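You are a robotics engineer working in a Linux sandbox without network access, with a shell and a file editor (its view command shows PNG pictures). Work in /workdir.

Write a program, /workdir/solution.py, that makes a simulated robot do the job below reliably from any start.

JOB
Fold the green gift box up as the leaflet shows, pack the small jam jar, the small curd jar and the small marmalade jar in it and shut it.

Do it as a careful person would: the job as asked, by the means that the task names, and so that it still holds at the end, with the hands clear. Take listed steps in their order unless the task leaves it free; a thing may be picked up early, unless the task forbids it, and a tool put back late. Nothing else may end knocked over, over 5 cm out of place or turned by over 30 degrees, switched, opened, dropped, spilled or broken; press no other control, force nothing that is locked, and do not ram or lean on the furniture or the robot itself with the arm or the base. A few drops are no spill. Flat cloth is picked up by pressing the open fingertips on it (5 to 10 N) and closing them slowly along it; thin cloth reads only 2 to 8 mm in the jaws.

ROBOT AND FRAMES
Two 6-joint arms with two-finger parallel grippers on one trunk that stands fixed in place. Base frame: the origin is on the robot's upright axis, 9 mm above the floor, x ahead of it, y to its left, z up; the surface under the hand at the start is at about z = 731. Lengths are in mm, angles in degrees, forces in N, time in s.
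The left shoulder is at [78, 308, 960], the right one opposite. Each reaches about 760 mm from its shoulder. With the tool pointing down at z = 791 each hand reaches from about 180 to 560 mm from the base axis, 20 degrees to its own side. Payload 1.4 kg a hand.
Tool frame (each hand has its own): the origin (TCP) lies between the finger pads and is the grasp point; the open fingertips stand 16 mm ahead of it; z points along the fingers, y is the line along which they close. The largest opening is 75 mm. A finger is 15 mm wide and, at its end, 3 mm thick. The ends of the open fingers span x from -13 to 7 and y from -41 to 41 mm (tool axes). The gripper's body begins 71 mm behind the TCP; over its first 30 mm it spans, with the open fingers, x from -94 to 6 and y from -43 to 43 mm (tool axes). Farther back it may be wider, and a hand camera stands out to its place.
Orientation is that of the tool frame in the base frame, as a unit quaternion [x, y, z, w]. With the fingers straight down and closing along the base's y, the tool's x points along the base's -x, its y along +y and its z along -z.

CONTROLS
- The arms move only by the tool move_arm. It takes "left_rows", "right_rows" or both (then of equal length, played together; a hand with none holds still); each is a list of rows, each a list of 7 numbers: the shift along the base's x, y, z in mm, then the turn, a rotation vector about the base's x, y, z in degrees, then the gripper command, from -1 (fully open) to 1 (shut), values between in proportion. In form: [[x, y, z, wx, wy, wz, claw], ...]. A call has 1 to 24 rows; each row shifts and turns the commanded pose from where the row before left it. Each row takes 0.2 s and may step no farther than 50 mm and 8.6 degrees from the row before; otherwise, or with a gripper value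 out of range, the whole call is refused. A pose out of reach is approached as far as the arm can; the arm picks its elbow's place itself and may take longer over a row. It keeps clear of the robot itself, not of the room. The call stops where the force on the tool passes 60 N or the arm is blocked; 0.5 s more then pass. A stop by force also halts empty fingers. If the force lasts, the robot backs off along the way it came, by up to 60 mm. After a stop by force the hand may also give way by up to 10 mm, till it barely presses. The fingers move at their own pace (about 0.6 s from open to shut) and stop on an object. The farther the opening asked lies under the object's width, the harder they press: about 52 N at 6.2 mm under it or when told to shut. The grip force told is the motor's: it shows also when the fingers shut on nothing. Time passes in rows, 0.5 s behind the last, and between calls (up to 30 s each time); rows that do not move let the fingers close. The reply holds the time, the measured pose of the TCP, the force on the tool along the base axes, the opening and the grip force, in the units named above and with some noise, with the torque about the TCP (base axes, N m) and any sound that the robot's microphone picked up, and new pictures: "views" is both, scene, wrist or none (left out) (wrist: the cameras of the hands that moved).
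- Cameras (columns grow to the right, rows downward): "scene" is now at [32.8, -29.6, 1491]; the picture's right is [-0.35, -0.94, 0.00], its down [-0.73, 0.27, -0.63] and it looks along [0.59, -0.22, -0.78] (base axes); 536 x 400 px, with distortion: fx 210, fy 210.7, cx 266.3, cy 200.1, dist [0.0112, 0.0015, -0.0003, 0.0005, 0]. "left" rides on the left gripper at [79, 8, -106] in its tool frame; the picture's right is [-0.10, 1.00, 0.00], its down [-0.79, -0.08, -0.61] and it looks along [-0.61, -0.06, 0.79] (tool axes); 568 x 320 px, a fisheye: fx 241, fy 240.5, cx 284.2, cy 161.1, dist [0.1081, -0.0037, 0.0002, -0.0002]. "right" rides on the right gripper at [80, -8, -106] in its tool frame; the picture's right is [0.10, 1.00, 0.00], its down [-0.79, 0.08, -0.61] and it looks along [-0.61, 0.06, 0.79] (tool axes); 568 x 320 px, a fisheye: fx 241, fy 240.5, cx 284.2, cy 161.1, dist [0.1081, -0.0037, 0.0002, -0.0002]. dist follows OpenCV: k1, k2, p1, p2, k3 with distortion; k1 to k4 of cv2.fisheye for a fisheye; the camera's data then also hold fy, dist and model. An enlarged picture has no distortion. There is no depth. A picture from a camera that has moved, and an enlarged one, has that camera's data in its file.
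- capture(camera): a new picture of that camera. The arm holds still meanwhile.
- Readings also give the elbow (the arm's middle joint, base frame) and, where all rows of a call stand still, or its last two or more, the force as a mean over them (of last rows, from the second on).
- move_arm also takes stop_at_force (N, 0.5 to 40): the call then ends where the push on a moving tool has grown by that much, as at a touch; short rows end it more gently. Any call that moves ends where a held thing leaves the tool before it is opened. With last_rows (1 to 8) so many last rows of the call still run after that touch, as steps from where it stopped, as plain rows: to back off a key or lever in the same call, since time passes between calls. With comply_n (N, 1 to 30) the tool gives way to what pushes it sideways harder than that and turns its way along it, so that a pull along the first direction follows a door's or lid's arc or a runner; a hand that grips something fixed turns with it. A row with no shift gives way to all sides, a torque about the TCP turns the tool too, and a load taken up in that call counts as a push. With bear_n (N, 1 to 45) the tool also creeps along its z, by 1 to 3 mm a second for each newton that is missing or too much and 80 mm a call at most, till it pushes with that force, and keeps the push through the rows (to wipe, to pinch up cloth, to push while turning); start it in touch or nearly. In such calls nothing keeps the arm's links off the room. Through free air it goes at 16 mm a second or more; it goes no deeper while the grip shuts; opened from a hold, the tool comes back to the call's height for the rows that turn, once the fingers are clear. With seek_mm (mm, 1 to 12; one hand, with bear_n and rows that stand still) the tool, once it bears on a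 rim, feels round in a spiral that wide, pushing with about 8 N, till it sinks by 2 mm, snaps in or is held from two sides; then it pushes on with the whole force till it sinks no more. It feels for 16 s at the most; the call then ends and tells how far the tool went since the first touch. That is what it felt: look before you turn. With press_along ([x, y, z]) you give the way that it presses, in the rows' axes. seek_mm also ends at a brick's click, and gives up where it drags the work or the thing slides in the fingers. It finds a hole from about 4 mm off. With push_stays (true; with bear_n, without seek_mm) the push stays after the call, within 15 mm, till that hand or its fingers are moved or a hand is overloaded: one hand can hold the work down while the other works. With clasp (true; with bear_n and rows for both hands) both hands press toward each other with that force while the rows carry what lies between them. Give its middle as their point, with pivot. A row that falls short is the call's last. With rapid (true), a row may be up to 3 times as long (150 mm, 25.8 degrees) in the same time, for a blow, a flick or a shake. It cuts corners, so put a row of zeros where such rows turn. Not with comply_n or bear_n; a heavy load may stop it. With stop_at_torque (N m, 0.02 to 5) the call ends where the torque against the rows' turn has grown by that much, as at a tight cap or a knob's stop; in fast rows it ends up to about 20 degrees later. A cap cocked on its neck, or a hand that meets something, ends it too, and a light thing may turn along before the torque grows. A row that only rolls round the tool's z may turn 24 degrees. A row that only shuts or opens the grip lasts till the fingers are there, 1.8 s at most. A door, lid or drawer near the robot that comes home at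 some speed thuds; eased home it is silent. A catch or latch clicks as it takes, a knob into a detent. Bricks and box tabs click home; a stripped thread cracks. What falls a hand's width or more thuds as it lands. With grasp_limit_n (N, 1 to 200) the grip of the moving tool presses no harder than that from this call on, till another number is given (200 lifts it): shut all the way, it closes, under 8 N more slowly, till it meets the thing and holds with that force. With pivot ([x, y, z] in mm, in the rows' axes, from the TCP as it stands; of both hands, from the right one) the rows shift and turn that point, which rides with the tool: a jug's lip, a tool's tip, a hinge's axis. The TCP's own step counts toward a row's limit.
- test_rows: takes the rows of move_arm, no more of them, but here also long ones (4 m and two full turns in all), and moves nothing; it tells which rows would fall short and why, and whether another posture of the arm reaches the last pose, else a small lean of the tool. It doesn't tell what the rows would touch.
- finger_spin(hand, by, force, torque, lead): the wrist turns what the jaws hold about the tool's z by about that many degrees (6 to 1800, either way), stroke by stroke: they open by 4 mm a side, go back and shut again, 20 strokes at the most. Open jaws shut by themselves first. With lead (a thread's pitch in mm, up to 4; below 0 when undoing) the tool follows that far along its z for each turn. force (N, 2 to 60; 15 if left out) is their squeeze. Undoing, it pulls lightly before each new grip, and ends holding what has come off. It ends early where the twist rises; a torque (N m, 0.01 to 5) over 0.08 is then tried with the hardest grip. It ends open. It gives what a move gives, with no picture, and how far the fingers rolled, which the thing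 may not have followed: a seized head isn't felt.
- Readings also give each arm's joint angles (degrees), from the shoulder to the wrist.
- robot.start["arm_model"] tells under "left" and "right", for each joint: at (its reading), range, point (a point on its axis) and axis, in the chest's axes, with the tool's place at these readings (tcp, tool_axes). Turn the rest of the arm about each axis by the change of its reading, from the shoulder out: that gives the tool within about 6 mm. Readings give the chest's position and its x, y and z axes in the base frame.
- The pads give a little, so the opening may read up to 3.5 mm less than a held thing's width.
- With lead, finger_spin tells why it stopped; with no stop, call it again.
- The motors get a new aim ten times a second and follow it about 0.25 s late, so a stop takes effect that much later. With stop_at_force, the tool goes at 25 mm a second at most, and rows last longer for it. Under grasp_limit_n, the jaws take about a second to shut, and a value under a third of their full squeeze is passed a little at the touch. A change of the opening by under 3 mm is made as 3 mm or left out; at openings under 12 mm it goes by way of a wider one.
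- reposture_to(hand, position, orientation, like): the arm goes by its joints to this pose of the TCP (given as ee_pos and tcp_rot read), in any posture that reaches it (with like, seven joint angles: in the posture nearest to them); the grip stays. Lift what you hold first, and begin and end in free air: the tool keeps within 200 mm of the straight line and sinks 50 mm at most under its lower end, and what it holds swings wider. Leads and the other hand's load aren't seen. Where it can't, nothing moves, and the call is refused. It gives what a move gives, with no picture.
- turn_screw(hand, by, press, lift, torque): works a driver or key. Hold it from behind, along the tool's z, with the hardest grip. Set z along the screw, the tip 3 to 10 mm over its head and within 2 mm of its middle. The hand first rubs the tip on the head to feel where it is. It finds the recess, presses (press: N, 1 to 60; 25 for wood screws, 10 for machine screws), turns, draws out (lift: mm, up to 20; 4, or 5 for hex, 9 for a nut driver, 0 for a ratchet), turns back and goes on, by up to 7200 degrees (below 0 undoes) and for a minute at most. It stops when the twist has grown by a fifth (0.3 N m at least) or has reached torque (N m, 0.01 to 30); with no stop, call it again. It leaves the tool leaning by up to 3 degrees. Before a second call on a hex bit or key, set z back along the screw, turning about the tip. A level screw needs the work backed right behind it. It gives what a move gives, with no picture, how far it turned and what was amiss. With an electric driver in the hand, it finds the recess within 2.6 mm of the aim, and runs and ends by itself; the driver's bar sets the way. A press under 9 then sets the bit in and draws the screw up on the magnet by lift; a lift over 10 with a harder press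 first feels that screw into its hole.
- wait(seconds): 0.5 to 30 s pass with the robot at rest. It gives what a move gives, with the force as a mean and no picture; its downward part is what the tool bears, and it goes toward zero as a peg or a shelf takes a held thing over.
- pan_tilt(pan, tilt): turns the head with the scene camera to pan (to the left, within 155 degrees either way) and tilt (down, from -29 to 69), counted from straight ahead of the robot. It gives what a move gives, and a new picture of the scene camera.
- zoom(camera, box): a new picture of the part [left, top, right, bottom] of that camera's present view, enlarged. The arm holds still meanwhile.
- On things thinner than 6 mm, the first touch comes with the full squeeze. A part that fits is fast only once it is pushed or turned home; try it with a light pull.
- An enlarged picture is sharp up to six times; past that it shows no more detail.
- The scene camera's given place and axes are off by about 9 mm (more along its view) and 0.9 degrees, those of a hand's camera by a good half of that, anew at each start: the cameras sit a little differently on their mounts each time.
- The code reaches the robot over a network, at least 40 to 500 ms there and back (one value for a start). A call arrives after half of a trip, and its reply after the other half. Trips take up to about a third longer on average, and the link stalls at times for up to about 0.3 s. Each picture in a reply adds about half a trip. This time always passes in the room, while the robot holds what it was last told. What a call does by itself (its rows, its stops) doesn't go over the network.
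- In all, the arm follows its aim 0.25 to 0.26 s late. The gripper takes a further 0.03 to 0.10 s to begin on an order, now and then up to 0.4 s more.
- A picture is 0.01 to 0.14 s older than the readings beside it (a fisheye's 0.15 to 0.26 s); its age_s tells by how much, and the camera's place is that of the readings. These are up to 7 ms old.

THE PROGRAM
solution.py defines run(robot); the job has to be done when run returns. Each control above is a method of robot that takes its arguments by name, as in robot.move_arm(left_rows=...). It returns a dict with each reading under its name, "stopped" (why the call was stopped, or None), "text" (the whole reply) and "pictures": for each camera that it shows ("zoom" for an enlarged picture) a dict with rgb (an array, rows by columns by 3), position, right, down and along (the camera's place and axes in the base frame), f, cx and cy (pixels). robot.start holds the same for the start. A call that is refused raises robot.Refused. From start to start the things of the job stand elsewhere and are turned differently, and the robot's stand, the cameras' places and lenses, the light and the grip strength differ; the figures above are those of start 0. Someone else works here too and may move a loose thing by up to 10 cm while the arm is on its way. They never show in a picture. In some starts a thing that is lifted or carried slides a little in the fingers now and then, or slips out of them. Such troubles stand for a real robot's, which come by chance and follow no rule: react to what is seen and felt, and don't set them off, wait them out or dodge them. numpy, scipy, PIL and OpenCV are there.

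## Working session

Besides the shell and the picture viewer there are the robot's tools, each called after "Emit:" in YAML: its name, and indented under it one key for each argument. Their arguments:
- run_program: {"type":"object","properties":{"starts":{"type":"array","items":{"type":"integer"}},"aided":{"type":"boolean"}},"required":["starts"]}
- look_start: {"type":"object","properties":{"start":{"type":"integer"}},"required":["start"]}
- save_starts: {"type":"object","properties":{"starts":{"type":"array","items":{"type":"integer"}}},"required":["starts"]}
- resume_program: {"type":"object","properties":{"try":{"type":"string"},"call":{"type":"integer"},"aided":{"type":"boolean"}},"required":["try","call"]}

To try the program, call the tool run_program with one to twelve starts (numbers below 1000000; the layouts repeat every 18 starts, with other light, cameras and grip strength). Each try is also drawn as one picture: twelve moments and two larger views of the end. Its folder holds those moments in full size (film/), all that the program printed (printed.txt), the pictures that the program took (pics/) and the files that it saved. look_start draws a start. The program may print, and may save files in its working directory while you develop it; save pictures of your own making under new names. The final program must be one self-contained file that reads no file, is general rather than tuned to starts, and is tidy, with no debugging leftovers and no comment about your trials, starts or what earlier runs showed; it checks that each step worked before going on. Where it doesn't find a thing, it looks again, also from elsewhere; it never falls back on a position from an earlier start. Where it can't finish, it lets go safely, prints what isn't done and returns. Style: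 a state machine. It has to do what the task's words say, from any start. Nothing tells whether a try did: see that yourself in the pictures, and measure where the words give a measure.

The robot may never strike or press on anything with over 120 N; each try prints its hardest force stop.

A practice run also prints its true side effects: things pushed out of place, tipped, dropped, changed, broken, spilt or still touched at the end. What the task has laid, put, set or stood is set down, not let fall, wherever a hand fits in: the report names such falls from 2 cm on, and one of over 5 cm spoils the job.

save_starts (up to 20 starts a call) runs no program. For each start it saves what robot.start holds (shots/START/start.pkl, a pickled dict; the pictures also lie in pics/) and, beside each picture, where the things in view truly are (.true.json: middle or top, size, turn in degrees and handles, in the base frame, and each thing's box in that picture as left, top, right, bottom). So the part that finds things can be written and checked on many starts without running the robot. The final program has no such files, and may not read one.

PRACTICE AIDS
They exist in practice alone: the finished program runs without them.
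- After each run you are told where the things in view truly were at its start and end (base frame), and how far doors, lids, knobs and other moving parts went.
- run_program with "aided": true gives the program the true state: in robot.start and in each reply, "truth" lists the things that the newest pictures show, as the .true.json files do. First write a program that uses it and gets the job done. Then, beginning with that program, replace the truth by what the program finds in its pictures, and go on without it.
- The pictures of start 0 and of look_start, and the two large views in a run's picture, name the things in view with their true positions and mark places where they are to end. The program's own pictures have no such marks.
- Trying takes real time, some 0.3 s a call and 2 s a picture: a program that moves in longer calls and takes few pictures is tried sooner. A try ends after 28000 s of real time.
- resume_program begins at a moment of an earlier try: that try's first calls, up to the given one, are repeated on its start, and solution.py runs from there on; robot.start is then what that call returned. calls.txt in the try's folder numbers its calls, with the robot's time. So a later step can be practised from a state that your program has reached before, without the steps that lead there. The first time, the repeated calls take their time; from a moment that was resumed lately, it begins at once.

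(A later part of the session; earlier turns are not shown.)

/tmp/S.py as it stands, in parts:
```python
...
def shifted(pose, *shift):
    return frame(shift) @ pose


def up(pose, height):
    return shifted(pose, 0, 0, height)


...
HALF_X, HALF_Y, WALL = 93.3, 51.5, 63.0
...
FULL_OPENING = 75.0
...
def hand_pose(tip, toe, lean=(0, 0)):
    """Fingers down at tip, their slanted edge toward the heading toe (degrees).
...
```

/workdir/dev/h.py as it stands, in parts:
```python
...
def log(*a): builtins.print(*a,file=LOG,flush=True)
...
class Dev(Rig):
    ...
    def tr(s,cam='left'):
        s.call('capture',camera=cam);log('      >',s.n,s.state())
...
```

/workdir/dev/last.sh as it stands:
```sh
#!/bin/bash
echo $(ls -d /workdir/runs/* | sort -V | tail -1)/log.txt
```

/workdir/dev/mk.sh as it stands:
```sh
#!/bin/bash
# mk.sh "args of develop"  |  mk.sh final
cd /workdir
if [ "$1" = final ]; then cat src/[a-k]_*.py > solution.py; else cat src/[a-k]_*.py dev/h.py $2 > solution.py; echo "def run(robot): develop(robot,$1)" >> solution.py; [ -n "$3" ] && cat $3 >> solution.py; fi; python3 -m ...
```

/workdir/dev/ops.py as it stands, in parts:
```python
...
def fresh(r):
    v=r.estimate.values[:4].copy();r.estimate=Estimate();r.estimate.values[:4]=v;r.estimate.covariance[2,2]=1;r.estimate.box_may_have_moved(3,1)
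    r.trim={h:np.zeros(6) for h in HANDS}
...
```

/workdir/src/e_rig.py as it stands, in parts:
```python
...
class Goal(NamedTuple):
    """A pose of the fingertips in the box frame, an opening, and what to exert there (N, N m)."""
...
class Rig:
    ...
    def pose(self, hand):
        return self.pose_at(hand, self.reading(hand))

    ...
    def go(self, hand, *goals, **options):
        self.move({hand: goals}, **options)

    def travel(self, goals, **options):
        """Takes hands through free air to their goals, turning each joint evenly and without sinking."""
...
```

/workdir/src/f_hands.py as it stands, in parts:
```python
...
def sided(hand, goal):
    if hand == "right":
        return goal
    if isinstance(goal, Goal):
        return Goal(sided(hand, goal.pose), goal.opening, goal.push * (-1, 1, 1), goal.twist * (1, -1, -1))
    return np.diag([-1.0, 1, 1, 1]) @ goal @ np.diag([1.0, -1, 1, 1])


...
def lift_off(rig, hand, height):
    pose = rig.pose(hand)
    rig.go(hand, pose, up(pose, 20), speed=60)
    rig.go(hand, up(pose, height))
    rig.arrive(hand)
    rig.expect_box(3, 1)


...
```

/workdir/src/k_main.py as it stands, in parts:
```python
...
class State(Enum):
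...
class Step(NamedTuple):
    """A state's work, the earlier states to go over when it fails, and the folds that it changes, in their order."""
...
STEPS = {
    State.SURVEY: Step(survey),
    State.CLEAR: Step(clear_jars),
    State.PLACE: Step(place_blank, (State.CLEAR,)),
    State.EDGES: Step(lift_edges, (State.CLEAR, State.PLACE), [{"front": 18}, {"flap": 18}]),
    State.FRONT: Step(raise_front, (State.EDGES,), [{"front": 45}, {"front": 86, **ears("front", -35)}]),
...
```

Emit:
resume_program:
  try: "146_start103"
  call: 478
  aided: true

```text
start 103: the program ran to its end; ended at 1327 s after 32 calls; force stops 0; side effects: none; picture: runs/158_start103/film.png
truly, at the start (base frame, mm): green gift box middle [363.0, 27.0, 743.0], turned -177.0 degrees; small jam jar middle [570.0, 295.0, 762.0], turned 24.0 degrees; green gift box inside top [363.0, 23.0, 745.0], turned -177.0 degrees; small curd jar middle [475.0, 206.0, 762.0], turned -15.0 degrees; small marmalade jar middle [351.0, -322.0, 762.0], turned -1.0 degrees; green gift box right back ear middle [254.0, -60.0, 743.0], turned to 0.0 degrees (shut 90.0, open 0.0); green gift box right lid wing middle [266.0, -142.0, 743.0], turned to 0.0 degrees (shut 90.0, open 0.0); green gift box back wall middle [367.0, -56.0, 743.0], turned to -0.0 degrees (shut 90.0, open 0.0); green gift box right outer wall middle [238.0, 21.0, 743.0], turned to -0.0 degrees (shut 90.0, open 0.0); green gift box lid middle [371.0, -137.0, 743.0], turned to -0.0 degrees (shut 90.0, open 0.0); green gift box right wall top middle [203.0, 20.0, 743.0], turned to -0.0 degrees (shut 90.0, open 0.0); green gift box right inner wall middle [169.0, 18.0, 743.0], turned to -0.0 degrees (shut 90.0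, open 0.0); green gift box tuck flap middle [374.0, -215.0, 743.0], turned to -0.0 degrees (shut 90.0, open 0.0); green gift box right front ear middle [247.0, 103.0, 743.0], turned to -0.0 degrees (shut 90.0, open 0.0); green gift box front wall middle [359.0, 110.0, 743.0], turned to 0.0 degrees (shut 90.0, open 0.0); green gift box left back ear middle [479.0, -49.0, 743.0], turned to 0.0 degrees (shut 90.0, open 0.0)
truly, at the end (base frame, mm): green gift box middle [409.0, -2.0, 743.0], turned -86.0 degrees; green gift box left outer wall middle [403.0, 91.0, 775.0], turned to 89.6 degrees (shut 90.0, open 0.0); green gift box left wall top middle [403.0, 88.0, 806.0], turned to 94.1 degrees (shut 90.0, open 0.0); green gift box left inner wall middle [404.0, 84.0, 775.0], turned to 85.2 degrees (shut 90.0, open 0.0); green gift box left lid wing middle [403.0, 80.0, 787.0], turned to 88.9 degrees (shut 90.0, open 0.0); green gift box lid middle [410.0, -2.0, 810.0], turned to 85.1 degrees (shut 90.0, open 0.0); green gift box tuck flap middle [360.0, -5.0, 785.0], turned to 94.2 degrees (shut 90.0, open 0.0); green gift box front wall middle [357.0, -6.0, 774.0], turned to 89.3 degrees (shut 90.0, open 0.0); green gift box right wall top middle [415.0, -92.0, 806.0], turned to 94.1 degrees (shut 90.0, open 0.0); green gift box right lid wing middle [414.0, -85.0, 787.0], turned to 88.9 degrees (shut 90.0, open 0.0); green gift box right inner wall middle [415.0, -88.0, 775.0], turned to 85.3 degrees (shut 90.0, open 0.0); green gift box back wall middle [460.0, 1.0, 775.0], turned to 91.0 degrees (shut 90.0, open 0.0); green gift box right outer wall middle [415.0, -96.0, 775.0], turned to 89.6 degrees (shut 90.0, open 0.0); leaflet middle [731.0, -187.0,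 874.0], turned -122.0 degrees
truly, parts that move: green gift box right back ear turns from 90 (shut) to 0 (open) degrees: 0 at the start, 0 to 0 on the way, 0 at the end; green gift box right lid wing turns from 90 (shut) to 0 (open) degrees: 0 at the start, 0 to 89 on the way, 88.9 at the end; green gift box back wall turns from 90 (shut) to 0 (open) degrees: -0 at the start, -0 to 91 on the way, 91 at the end; green gift box right outer wall turns from 90 (shut) to 0 (open) degrees: -0 at the start, -0 to 89.6 on the way, 89.6 at the end; green gift box lid turns from 90 (shut) to 0 (open) degrees: -0 at the start, -0 to 91.5 on the way, 85.1 at the end; green gift box right wall top turns from 90 (shut) to 0 (open) degrees: -0 at the start, -0 to 94.1 on the way, 94.1 at the end; green gift box right inner wall turns from 90 (shut) to 0 (open) degrees: -0 at the start, -0 to 85.3 on the way, 85.3 at the end; green gift box tuck flap turns from 90 (shut) to 0 (open) degrees: -0 at the start, -0 to 97.9 on the way, 94.2 at the end
```

```bash
cd /workdir; grep -v ' m \|>' $(dev/last.sh) | sed -E 's/ +/ /g' | cut -c1-150
```

```text
STATE 478 SHUT box 409 -1 -87 lt=94 rt=94 lw=89 lo=90 rw=89 lfe=89 li=85 ro=90 rfe=89 lbe=90 ri=85
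85.1
85.1
87.6
87.6
85.1
85.1
STATE 510 CHECK box 409 -2 -86 lo=90 lt=94 li=85 lw=89 lid=85 flap=94 front=89 rt=94 rw=89 ro=90
END 510 State.CHECK box 409 -2 -86 lo=90 lt=94 li=85 lw=89 lid=85 flap=94 front=89 rt=94 rw=89 ro=90 cpu 0
```

```bash
cd /workdir && cat > dev/x2.py <<'E'
def press_lid(job):
    rig, hand = job.rig, "right"
    rig.travel({'left': Goal(sided('left', hand_pose((150, -25, 40), 90, (66, -20))), FULL_OPENING)})
    for y,f,v,dy in ((-30,6,6,0),(-30,6,6,0),(-30,6,30,70),(-30,25,200,0)):
        home = hand_pose((0, y, WALL + 2), 90, (10, -10))
        rig.travel({hand: Goal(up(home, 45), 0)})
        rig.go(hand, Goal(home, push=-2 * Z), speed=30)
        rig.go(hand, Goal(home, push=-f * Z), speed=40, rest=5)
        if dy: rig.go(hand, Goal(shifted(home,0,dy,0), push=-f * Z), speed=20)
        rig.go(hand, up(rig.pose(hand),14), speed=v)
        lift_off(rig, hand, 30)
        rig.tr('left');log(rig.fresh['lid']['now'],rig.fresh['flap']['now'],rig.fresh['front']['now'])
STEPS[State.SHUT]=Step(press_lid)
E
dev/mk.sh "resume=('146_start103',478),until='CHECK',most=1" dev/x2.py
```

```text
(no output)
```

Emit:
resume_program:
  try: "146_start103"
  call: 478
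  aided: true

```text
start 103: the program ran to its end; ended at 1174 s after 32 calls; force stops 0; side effects: none; picture: runs/159_start103/film.png
truly, at the start (base frame, mm): green gift box middle [363.0, 27.0, 743.0], turned -177.0 degrees; small jam jar middle [570.0, 295.0, 762.0], turned 24.0 degrees; green gift box inside top [363.0, 23.0, 745.0], turned -177.0 degrees; small curd jar middle [475.0, 206.0, 762.0], turned -15.0 degrees; small marmalade jar middle [351.0, -322.0, 762.0], turned -1.0 degrees; green gift box right back ear middle [254.0, -60.0, 743.0], turned to 0.0 degrees (shut 90.0, open 0.0); green gift box right lid wing middle [266.0, -142.0, 743.0], turned to 0.0 degrees (shut 90.0, open 0.0); green gift box back wall middle [367.0, -56.0, 743.0], turned to -0.0 degrees (shut 90.0, open 0.0); green gift box right outer wall middle [238.0, 21.0, 743.0], turned to -0.0 degrees (shut 90.0, open 0.0); green gift box lid middle [371.0, -137.0, 743.0], turned to -0.0 degrees (shut 90.0, open 0.0); green gift box right wall top middle [203.0, 20.0, 743.0], turned to -0.0 degrees (shut 90.0, open 0.0); green gift box right inner wall middle [169.0, 18.0, 743.0], turned to -0.0 degrees (shut 90.0, open 0.0); green gift box tuck flap middle [374.0, -215.0, 743.0], turned to -0.0 degrees (shut 90.0, open 0.0); green gift box right front ear middle [247.0, 103.0, 743.0], turned to -0.0 degrees (shut 90.0, open 0.0); green gift box front wall middle [359.0, 110.0, 743.0], turned to 0.0 degrees (shut 90.0, open 0.0); green gift box left back ear middle [479.0, -49.0, 743.0], turned to 0.0 degrees (shut 90.0, open 0.0)
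truly, at the end (base frame, mm): green gift box front wall middle [412.0, -6.0, 774.0], turned to 89.3 degrees (shut 90.0, open 0.0); green gift box tuck flap middle [415.0, -6.0, 779.0], turned to 91.0 degrees (shut 90.0, open 0.0); green gift box left outer wall middle [458.0, 91.0, 775.0], turned to 89.6 degrees (shut 90.0, open 0.0); green gift box left wall top middle [458.0, 88.0, 806.0], turned to 94.2 degrees (shut 90.0, open 0.0); green gift box left inner wall middle [458.0, 84.0, 775.0], turned to 85.2 degrees (shut 90.0, open 0.0); green gift box right outer wall middle [471.0, -96.0, 775.0], turned to 89.6 degrees (shut 90.0, open 0.0); green gift box lid middle [465.0, -2.0, 807.0], turned to 88.6 degrees (shut 90.0, open 0.0); leaflet middle [731.0, -187.0, 874.0], turned -122.0 degrees
truly, parts that move: green gift box right back ear turns from 90 (shut) to 0 (open) degrees: 0 at the start, 0 to 0 on the way, 0 at the end; green gift box right lid wing turns from 90 (shut) to 0 (open) degrees: 0 at the start, 0 to 89 on the way, 89 at the end; green gift box back wall turns from 90 (shut) to 0 (open) degrees: -0 at the start, -0 to -0 on the way, -0 at the end; green gift box right outer wall turns from 90 (shut) to 0 (open) degrees: -0 at the start, -0 to 89.6 on the way, 89.6 at the end; green gift box lid turns from 90 (shut) to 0 (open) degrees: -0 at the start, -0 to 91.5 on the way, 88.6 at the end; green gift box right wall top turns from 90 (shut) to 0 (open) degrees: -0 at the start, -0 to 94.1 on the way, 94.1 at the end; green gift box right inner wall turns from 90 (shut) to 0 (open) degrees: -0 at the start, -0 to -0 on the way, -0 at the end; green gift box tuck flap turns from 90 (shut) to 0 (open) degrees: -0 at the start, -0 to 97.9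 on the way, 91 at the end
```

```bash
cd /workdir; grep -v ' m \|>' $(dev/last.sh) | sed -E 's/ +/ /g' | cut -c1-150
```

```text
STATE 478 SHUT box 409 -1 -87 lt=94 rt=94 lw=89 lo=90 rw=89 lfe=89 li=85 ro=90 rfe=89 lbe=90 ri=85
88.7 90.9 89.3
87.5 92.0 89.3
87.6 91.9 89.3
88.6 91.0 89.3
STATE 510 CHECK box 464 -2 -86 front=89 flap=91 lo=90 lt=94 li=85 rw=89 rt=94 ro=90 lid=89
END 510 State.CHECK box 464 -2 -86 front=89 flap=91 lo=90 lt=94 li=85 rw=89 rt=94 ro=90 lid=89 cpu 0
```

```bash
cd /workdir && wc -l src/* && cat src/j_lid.py
```

```text
   190 src/a_geom.py
   104 src/b_cam.py
   132 src/c_arm.py
   155 src/d_see.py
   195 src/d_table.py
   341 src/e_rig.py
    96 src/f_hands.py
   220 src/g_plan.py
   449 src/h_walls.py
   236 src/i_jars.py
   246 src/j_lid.py
   151 src/k_main.py
  2515 total


# ---------------------------------------------------------------- leaflet step 6: wings and flap

def lid_frames(lid, **folds):
    return panel_frames({"back": 89, "lid": lid, **{name.replace("_", " "): angle for name, angle in folds.items()}})


def fold_wings(job):
    """Both wings are pinched; each is folded in turn while the other steadies the lid."""
    rig = job.rig

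    def grip(hand, angle, skew=0, back=0):
        T = lid_frames(rig.folds["lid"], right_wing=angle)["right wing"] @ about(vec(WING_X + 38, 0, 1.5), -skew * Y)
        return sided(hand, backed(T @ pointing((WING_X + 24, LID_Y + 58, 1.5), vec(cos(25), sin(25), 0), X), back))

    def reach(hand, back=0):
        angle = rig.folds[f"{hand} wing"]
        return grip(hand, angle, max(0, 35 - angle), back)

    rig.travel({hand: beside(hand) for hand in HANDS})
    rig.move({hand: [Goal(reach(hand, 65), 56)] for hand in HANDS})
    for hand in HANDS:
        rig.look(hand, "lid", doubt=4)
    rig.move({hand: [reach(hand), None, Goal(grip(hand, 35), 0)] for hand in HANDS}, speed=100, rest=3)
    turns = {"left": (60, 85, 112, 112, 85, 58, 55, 55, 58), "right": (35, 35, 35, 35, 60, 85, 112, 112, 85)}
    for hand in HANDS:
        require_card(rig, hand)
    rig.move({hand: [Goal(grip(hand, angle), push=-2 * Z) for angle in turns[hand]] for hand in HANDS}, speed=100)
    rig.move({hand: [grip(hand, 57), Goal(grip(hand, 55), 36), None, grip(hand, 55, back=75)] for hand in HANDS},
             speed=100)
    rig.folds.update({f"{hand} wing": 55 for hand in HANDS})
    rig.expect_box(6, 2)
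    for hand in HANDS:
        rig.look(hand, "lid", f"{hand} wing")
        require_fold(rig, f"{hand} wing", 35, 95)


def fold_flap(job):
    """The open fingers draw the lid upright, where the flap can't slip out of them, and then fold it far over."""
    rig, hand, other = job.rig, "right", "left"

    def grip(lid, angle, skew=0, back=0):
        T = lid_frames(lid, flap=angle)["flap"] @ about(vec(0, END_Y - 12, 1.5), skew * X)
        return backed(T @ pointing((40, END_Y - 24, 1.5), vec(sin(42), cos(42), 0), X), back)

    def astride(lid, lean, back=0):
        return grip(lid, rig.folds["flap"], max(0, lean - lid - rig.folds["flap"]), back)

    rig.travel({side: beside(side) for side in HANDS})
    press(rig, other, sided(other, hand_pose((87, -14, 66), 25, (18, -12))), 18)
    rig.go(hand, Goal(astride(rig.folds["lid"], 55, 110), 50), astride(rig.folds["lid"], 30, 60))
    rig.look(hand, "lid", "flap", doubt=4)
    lid, upright = rig.folds["lid"], astride(0, 20)
    rig.go(hand, astride(lid, 30), None, astride(lid / 2, 25), upright, Goal(upright, 0), speed=100, rest=3)
    require_card(rig, hand)
    rig.go(hand, grip(-18, 40), grip(-36, 70), grip(-52, 100), grip(-60, 128), speed=100, rest=1)
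    rig.go(hand, *[grip(*step) for step in ((-52, 100), (-35, 68), (-10, 64), (16, 58), (2, 62))],
           Goal(grip(2, 62), 36), None, grip(2, 62, 0, 40), up(grip(2, 62, -15, 40), 35), speed=100)
    rig.folds.update(lid=-8, flap=65)
    lift_off(rig, other, 60)
    rig.move({side: [beside(side)] for side in HANDS})
    rig.look(hand, "lid", "flap", doubt=6)
    require_fold(rig, "flap", job.choice((61, 59, 54, 45)), 100)


# ---------------------------------------------------------------- leaflet step 7: the lid

LID_PLACES = [dict(lid=38, flap=62), dict(lid=56, flap=52), dict(lid=72, flap=103), dict(lid=81, flap=98),
              dict(lid=91, flap=88)]


def look_at_lid(rig):
    """Seen from low beside the box, the lid stands out against what is behind it."""
    hand = "left" if heading(rig.box) < -98 else "right"
    rig.travel({side: beside(side) for side in HANDS})
    rig.travel({hand: Goal(sided(hand, hand_pose((150, -25, 40), 90, (66, -20))), FULL_OPENING)})
    rig.look(hand, "lid", "flap", doubt=6, otherwise=LID_PLACES)
    rig.travel({hand: beside(hand)})


def lid_corner(hand, lid, lean, x, gap, span, inward=0.0, closing=0.0, rise=33, lever=63):
    """One finger behind the lid, the other on the outside of its wing. The wrist can't follow the lid far back."""
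    tip = vec(x, LID_Y + lever, -gap)
    T = lid_frames(lid)["lid"] @ about(tip, max(0, -12 - lid) * X + lean * Y)
    pose = T @ pointing(tip + span / 2 * Z, vec(cos(rise), sin(rise), 0), Y)
    return sided(hand, Goal(pose, span, -vec(inward, closing * cos(lid), closing * sin(lid))))


def hold_end(rig, hand):
    press(rig, hand, sided(hand, hand_pose((88, -4, 66), 70, (26, -8))), 26)


WAY_OVER_WING = ((0, 125, 13, 46), (5, 68, 9, 46, 2), (8, 52, 5, 36, 2), (8, 50, 0, 25, 1.5))


def clamping(hand, lid, down):
    goal = lid_corner(hand, lid, *WAY_OVER_WING[-1])
    return goal._replace(push=goal.push - down * Z)


def clamp_wing(rig, hand):
    """Folds a wing so far over that its spring clamps the lid between the fingers."""
    rig.go(hand, beside(hand), lid_corner(hand, rig.folds["lid"], -2, 165, 11, 46))
    rig.look(hand, "lid", f"{hand} wing", doubt=4)
    rig.go(hand, *[lid_corner(hand, rig.folds["lid"], *step) for step in WAY_OVER_WING], clamping(hand, 2, 2), speed=80)
    rig.folds.update({f"{hand} wing": 148, "lid": 0})


def unclamp_wing(rig, hand, lid, lean):
    rig.go(hand, *[lid_corner(hand, lid, lean, *step[1:4]) for step in WAY_OVER_WING[-2::-1]], beside(hand), speed=80)
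    rig.folds.update({f"{hand} wing": 85, "lid": lid - 5})
    rig.look(hand, "lid", f"{hand} wing", doubt=6)


def lead_wings_in(rig, hand, other):
    """Both hands clamp their wings and lead them into the box; the other hand then lets go.

    The wing that is clamped last is softened first, since it would else shove the box into the first clamp.
    """
    if rig.folds[f"{hand} wing"] < 70:
        hold_end(rig, other)
        clamp_wing(rig, hand)
        unclamp_wing(rig, hand, 0, 5)
        lift_off(rig, other, 60)
        rig.go(other, beside(other))
    hold_front(rig, hand)
    clamp_wing(rig, other)
    let_go(rig, hand)
    clamp_wing(rig, hand)
    rig.expect_box(8, 2)
    rig.look(hand, "lid")
    require(abs(rig.lag(hand)[0]) < 16, "the box has slid out of a clamp")
    rig.move({side: [clamping(side, lid, 3) for lid in (2, 18, 34, 50, 64, 64, 64, 58)] for side in HANDS}, speed=60)
    rig.expect_box(10, 3)
    unclamp_wing(rig, other, 50, 20)
    require_fold(rig, f"{other} wing", 80, 110)


def lower_lid(job):
    """With the wings inside, one hand holds the box while the other creases the lid, which would else spring open."""
    rig, hand, other = job.rig, "right", "left"

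    def over_lid(lid):
        return [(lid, 45, 140, 33, 70, 0, 0, 28), (lid, 50, 70, 9, 70, 0, 0, 28, 80)]

    if wings_inside(rig) and rig.folds["lid"] > 28:
        return
    rig.travel({side: beside(side) for side in HANDS})
    if wings_inside(rig):
        way_in = over_lid(rig.folds["lid"] - 5)
    else:
        lead_wings_in(rig, hand, other)
        require_fold(rig, "lid", job.choice((42, 40, 34, 30)), 75)
        lid = np.clip(rig.folds["lid"] + 3, 38, 48)
        lever = carry(inverse(lid_frames(lid)["lid"]), rig.pose(hand)[:3, 3])[1] - LID_Y
        way_in = [(lid, 20, 56, 2, 38, 1, 2.2, 33, lever), (lid - 2, 45, 60, 3, 62, 0, 1.6, 30, 76)]
    hold_end(rig, other)
    creasing = [(48, 55, 48, 3, 70, 0, 1.6, 28, 88), (78, 55, 48, 3, 70, 0, job.choice((3.3, 4.5, 6)), 22, 76)]
    rig.go(hand, *[lid_corner(hand, *step) for step in way_in + creasing], speed=80, rest=2)
    rig.go(hand, *[lid_corner(hand, *step) for step in ((52, 55, 56, 7, 70, 0, 0, 25, 78), *over_lid(42)[::-1])],
           beside(hand), speed=80)
    rig.folds.update({f"{hand} wing": 88, "lid": 40})
    rig.expect_box(4, 2)
    rig.look(hand, "lid", "flap", f"{hand} wing", doubt=6)
    lift_off(rig, other, 60)
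    require(wings_inside(rig), "a wing has stayed outside")
    require_fold(rig, "lid", 28, 100)


def astride_flap(lid, flap, reach, behind, closing=0.0, folding=0.0, span=None):
    """One finger behind the flap's crease, the other on the flap or, with a span, level in front of it."""
    frames = lid_frames(lid, flap=flap)
    rear = carry(frames["lid"], (28, FLAP_Y - behind, -2))
    fore = rear - span * vec(0, cos(6), sin(6)) if span else carry(frames["flap"], (28, FLAP_Y + reach, -1))
    rear[2] = max(rear[2], fore[2] - 10)
    across = unit(fore - rear)
    wrist = vec(0.5, 0, 1) - across * across[2]
    return Goal(pointing((rear + fore) / 2, wrist, X), min(FULL_OPENING, np.linalg.norm(fore - rear)),
                closing * frames["lid"][:3, 2] + folding * (frames["flap"][:3, 2] - 0.2 * X))


def raise_lid(rig, hand):
    """Lifts the lid by a finger under its flap, so that the flap's edge will pass over the front wall."""
    def under(lid, x, gap, force=0.0):
        T = lid_frames(lid, flap=rig.folds["flap"])["flap"]
        return Goal(hand_pose(carry(T, (x, FLAP_Y + 26, BOARD + gap)), 90, (58, -12)), 0, -force * T[:3, 2])

    lid = rig.folds["lid"]
    rig.go(hand, under(lid, 125, -5), under(lid, 95, 14))
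    rig.go(hand, under(lid, 62, 16), under(36, 62, 10, 1.5), None, under(46, 62, 16), under(46, 125, 5), speed=60)
    rig.folds["lid"] = 47


def flap_edge(rig):
    return carry(panel_frames(rig.folds)["flap"], (0, END_Y, BOARD / 2))


def is_tucked(rig):
    _, y, z = flap_edge(rig)
    return y > -HALF_Y - 10 and z < WALL - 8


def tuck_flap(job):
    """While the other hand holds the box, the flap is squeezed toward the lid and led down inside the front wall."""
    rig, hand, other = job.rig, "right", "left"
    if is_tucked(rig):
        return
    rig.travel({side: beside(side) for side in HANDS})
    hold_end(rig, other)
    hold = rig.goal[other]

    def work(*steps):
        for goal in itertools.starmap(astride_flap, steps):
            rig.move({hand: [goal], other: [hold._replace(push=hold.push - 0.7 * goal.push[1] * Y)]}, speed=60, rest=2)

    if rig.folds["lid"] > 52:
        raise_lid(rig, hand)
    above = up(astride_flap(rig.folds["lid"], rig.folds["flap"], 45, 34).pose, 25)
    rig.go(hand, Goal(shifted(above, 100, 0, 0), 70), above)
    rig.look(hand, "lid", "flap")
    lid, flap = rig.folds["lid"], rig.folds["flap"]
    low = max(lid, 40)
    work((lid, flap, 45, 34), (low, 82, 45, 40, 0, 1), (low + 1, 102, 45, 45, 0.5, 2.5), (low + 2, 122, 45, 45, 2.5, 4.5))
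    rig.folds.update(lid=low + 11, flap=110)
    with contextlib.suppress(Trouble):
        rig.glance(hand, "lid", "flap")
    require(flap_edge(rig)[1] > -HALF_Y, "the flap wouldn't pass inside the front wall")
    work((60, 120, 45, 45, 4, 4.5), (76, 100, 0, 40, 4, 0, 58), (90, 90, 0, 40, 5, 0, 68), (91, 90, 0, 40, 10, 0, 68))
    rig.go(hand, Goal(rig.pose(hand), FULL_OPENING))
    for side in (hand, other):
        lift_off(rig, side, 80)
    rig.folds.update(LID_PLACES[-1])
    look_at_lid(rig)
    require(is_tucked(rig), "the flap has stayed outside")


def press_lid(job):
    rig, hand = job.rig, "right"
    home = hand_pose((0, -38, WALL + 2), 90, (10, -10))
    rig.travel({hand: Goal(up(home, 75), 0)})
    rig.go(hand, Goal(home, push=-2 * Z), speed=30)
    rig.go(hand, Goal(home, push=-job.choice((14, 20, 26)) * Z), speed=40, rest=5)
    lift_off(rig, hand, 75)
    look_at_lid(rig)
    require_fold(rig, "lid", 86, 100)
```

```bash
cd /workdir && cat src/k_main.py && cat dev/mk.sh && cat dev/sm.sh
```

```text
# ---------------------------------------------------------------- the state machine

def survey(job):
    """Finds the blank and the table, and chooses where to fold."""
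    rig = job.rig
    rig.overview = rig.picture("scene", "pan_tilt", pan=job.choice((0, 25, -25)), tilt=58)
    rig.expect_box(0, 0, frame(450 * X))
    search_box(rig, "scene", [rig.folds])
    picture, (x, y) = rig.picture("scene"), rig.box[:2, 3]
    rig.travel({hand: aside(rig, hand, np.clip(x - 130, 290, 380), np.clip(170 + side * y, 0, 420), -25)
                for hand, side in zip(HANDS, (1, -1))})
    for hand in HANDS:
        rig.look(hand)
    job.table = Table(picture, rig.head_camera(picture), rig.box)
    job.plan = make_plan(job.table, rig.box)


def step_back(job):
    search_box(job.rig, "scene", job.shapes)
    require_fold(job.rig, "lid", 76, 105)


def recover(job):
    """Finds the box again after a mishap, with the hands' cameras where the head's fails."""
    if job.plan:
        search_box(job.rig, job.choice(("scene", "scene", *HANDS)), job.shapes + [job.rig.folds])
        if wings_inside(job.rig):
            look_at_lid(job.rig)
    job.failures[State.RECOVER] = 0


class State(Enum):
    SURVEY = "find the blank"
    CLEAR = "stand the jars aside"
    PLACE = "slide the blank within reach"
    EDGES = "lift the blank's edges off the table"
    FRONT = "raise the front wall"
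    BACK = "raise the back wall"
    TURN = "turn the box to the front"
    EARS = "fold the ears in"
    SIDES = "raise the side walls"
    LEFT_ROLL = "roll the left side wall in"
    RIGHT_ROLL = "roll the right side wall in"
    PACK = "pack the jars"
    WINGS = "fold the lid's wings"
    FLAP = "fold the tuck flap"
    LID = "lower the lid with its wings inside"
    SQUARE = "set the box square again"
    TUCK = "tuck the flap in"
    SHUT = "press the lid home"
    CHECK = "see that the lid stays shut"
    RECOVER = "find the box again"


class Step(NamedTuple):
    """A state's work, the earlier states to go over when it fails, and the folds that it changes, in their order."""
    work: Callable
    rests_on: tuple = ()
    stages: list = []


def ears(wall, angle):
    return {f"{hand} {wall} ear": angle for hand in HANDS}


def roll_stages(hand):
    return [{"back": 84}, *(dict(zip(side_panels(hand), angles)) for angles in (SPRUNG_OPEN, LOCKED))]


STEPS = {
    State.SURVEY: Step(survey),
    State.CLEAR: Step(clear_jars),
    State.PLACE: Step(place_blank, (State.CLEAR,)),
    State.EDGES: Step(lift_edges, (State.CLEAR, State.PLACE), [{"front": 18}, {"flap": 18}]),
    State.FRONT: Step(raise_front, (State.EDGES,), [{"front": 45}, {"front": 86, **ears("front", -35)}]),
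    State.BACK: Step(raise_back, (State.EDGES,), [{"back": 38}, {"back": 82, "lid": -32, **ears("back", -35)}]),
    State.TURN: Step(turn_box),
    State.EARS: Step(fold_ears, (State.TURN,), [{"right front ear": 85}, {"right back ear": 85},
                                                {"left front ear": 85, "front": 66}, {"left back ear": 85, "back": 60}]),
    State.SIDES: Step(raise_sides, (State.TURN,), [{"front": 80}, {"right outer": 37}, {"left outer": 37}]),
    State.LEFT_ROLL: Step(roll_left_side, (State.TURN, State.SIDES), roll_stages("left")),
    State.RIGHT_ROLL: Step(roll_right_side, (State.TURN, State.SIDES), roll_stages("right")),
    State.PACK: Step(pack_jars, (State.TURN,)),
    State.WINGS: Step(fold_wings, (State.TURN,), [{"left wing": 55}, {"right wing": 55}]),
    State.FLAP: Step(fold_flap, (State.TURN,), [{"flap": 65}, {"lid": -10}]),
    State.LID: Step(lower_lid, (State.TURN,), [{"left wing": 88}, {"right wing": 88}, {"lid": 18}, LID_PLACES[0]]),
    State.SQUARE: Step(turn_box),
    State.TUCK: Step(tuck_flap, (State.LID, State.SQUARE), LID_PLACES),
    State.SHUT: Step(press_lid, (State.LID, State.TUCK), LID_PLACES),
    State.CHECK: Step(step_back, (State.LID, State.TUCK, State.SHUT), LID_PLACES),
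    State.RECOVER: Step(recover),
}
TRIES = 4


class Job:
    """Runs the states in their order. When one fails, the hands let go, the box is found again and it starts over."""

    def __init__(self, rig):
        self.rig = rig
        self.table = self.plan = self.state = None
        self.shapes = []
        self.filled = set()
        self.done = {State.RECOVER}
        self.failures = Counter()

    def choice(self, ways):
        """Another of the ways for each new try at a state."""
        return ways[self.failures[self.state] % len(ways)]

    def to_do(self):
        return [state for state in State if state not in self.done]

    def release(self):
        """Takes the load off both hands, opens them and draws them clear."""
        rig = self.rig
        for hand in HANDS:
            barbed = rig.folds[f"{hand} wing"] > 120
            pose, opening = rig.pose(hand), min(FULL_OPENING, rig.width(hand) + (50 if barbed else 14))
            clear = backed(pose, 110 if barbed else 50)
            for goal in (pose, Goal(pose, opening), clear, up(clear, 70)):
                with contextlib.suppress(Trouble):
                    rig.go(hand, goal, speed=100, grasp_limit_n=200)

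    def step(self, state):
        """Does the state's work and returns the next state, or None at the end."""
        self.state, step = state, STEPS[state]
        if state is not State.RECOVER:
            self.shapes = list(itertools.accumulate(step.stages, operator.or_, initial=dict(self.rig.folds)))
        try:
            step.work(self)
        except (Trouble, ValueError, cv2.error) as trouble:
            print(f"Trying to {state.value}: {trouble}.")
            self.release()
            self.failures[state] += 1
            if self.failures[state] == TRIES:
                return None
            self.done -= set(step.rests_on)
            return State.RECOVER
        self.done.add(state)
        return next(iter(self.to_do()), None)


def run(robot):
    job, state = Job(Rig(robot)), State.SURVEY
    while state:
        state = job.step(state)
    left = "; ".join(state.value for state in job.to_do())
    print(f"Not done: {left}." if left else "The box is folded, packed and shut.")
#!/bin/bash
# mk.sh "args of develop"  |  mk.sh final
cd /workdir
if [ "$1" = final ]; then cat src/[a-k]_*.py > solution.py; else cat src/[a-k]_*.py dev/h.py $2 > solution.py; echo "def run(robot): develop(robot,$1)" >> solution.py; [ -n "$3" ] && cat $3 >> solution.py; fi; python3 -m py_compile solution.py
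#!/bin/bash
# sm.sh RUN [v]
for d in /workdir/runs/$1*; do echo "== $(basename $d)"; if [ -n "$2" ]; then grep -E '^(STATE|!!|END|  !)|LOST' $d/log.txt; else grep -E '^(!!|END|  !)|LOST' $d/log.txt | grep -v 'heard: click'; fi | sed -E 's/ +/ /g; s/Trying to //' | cut -c1-170; done
```

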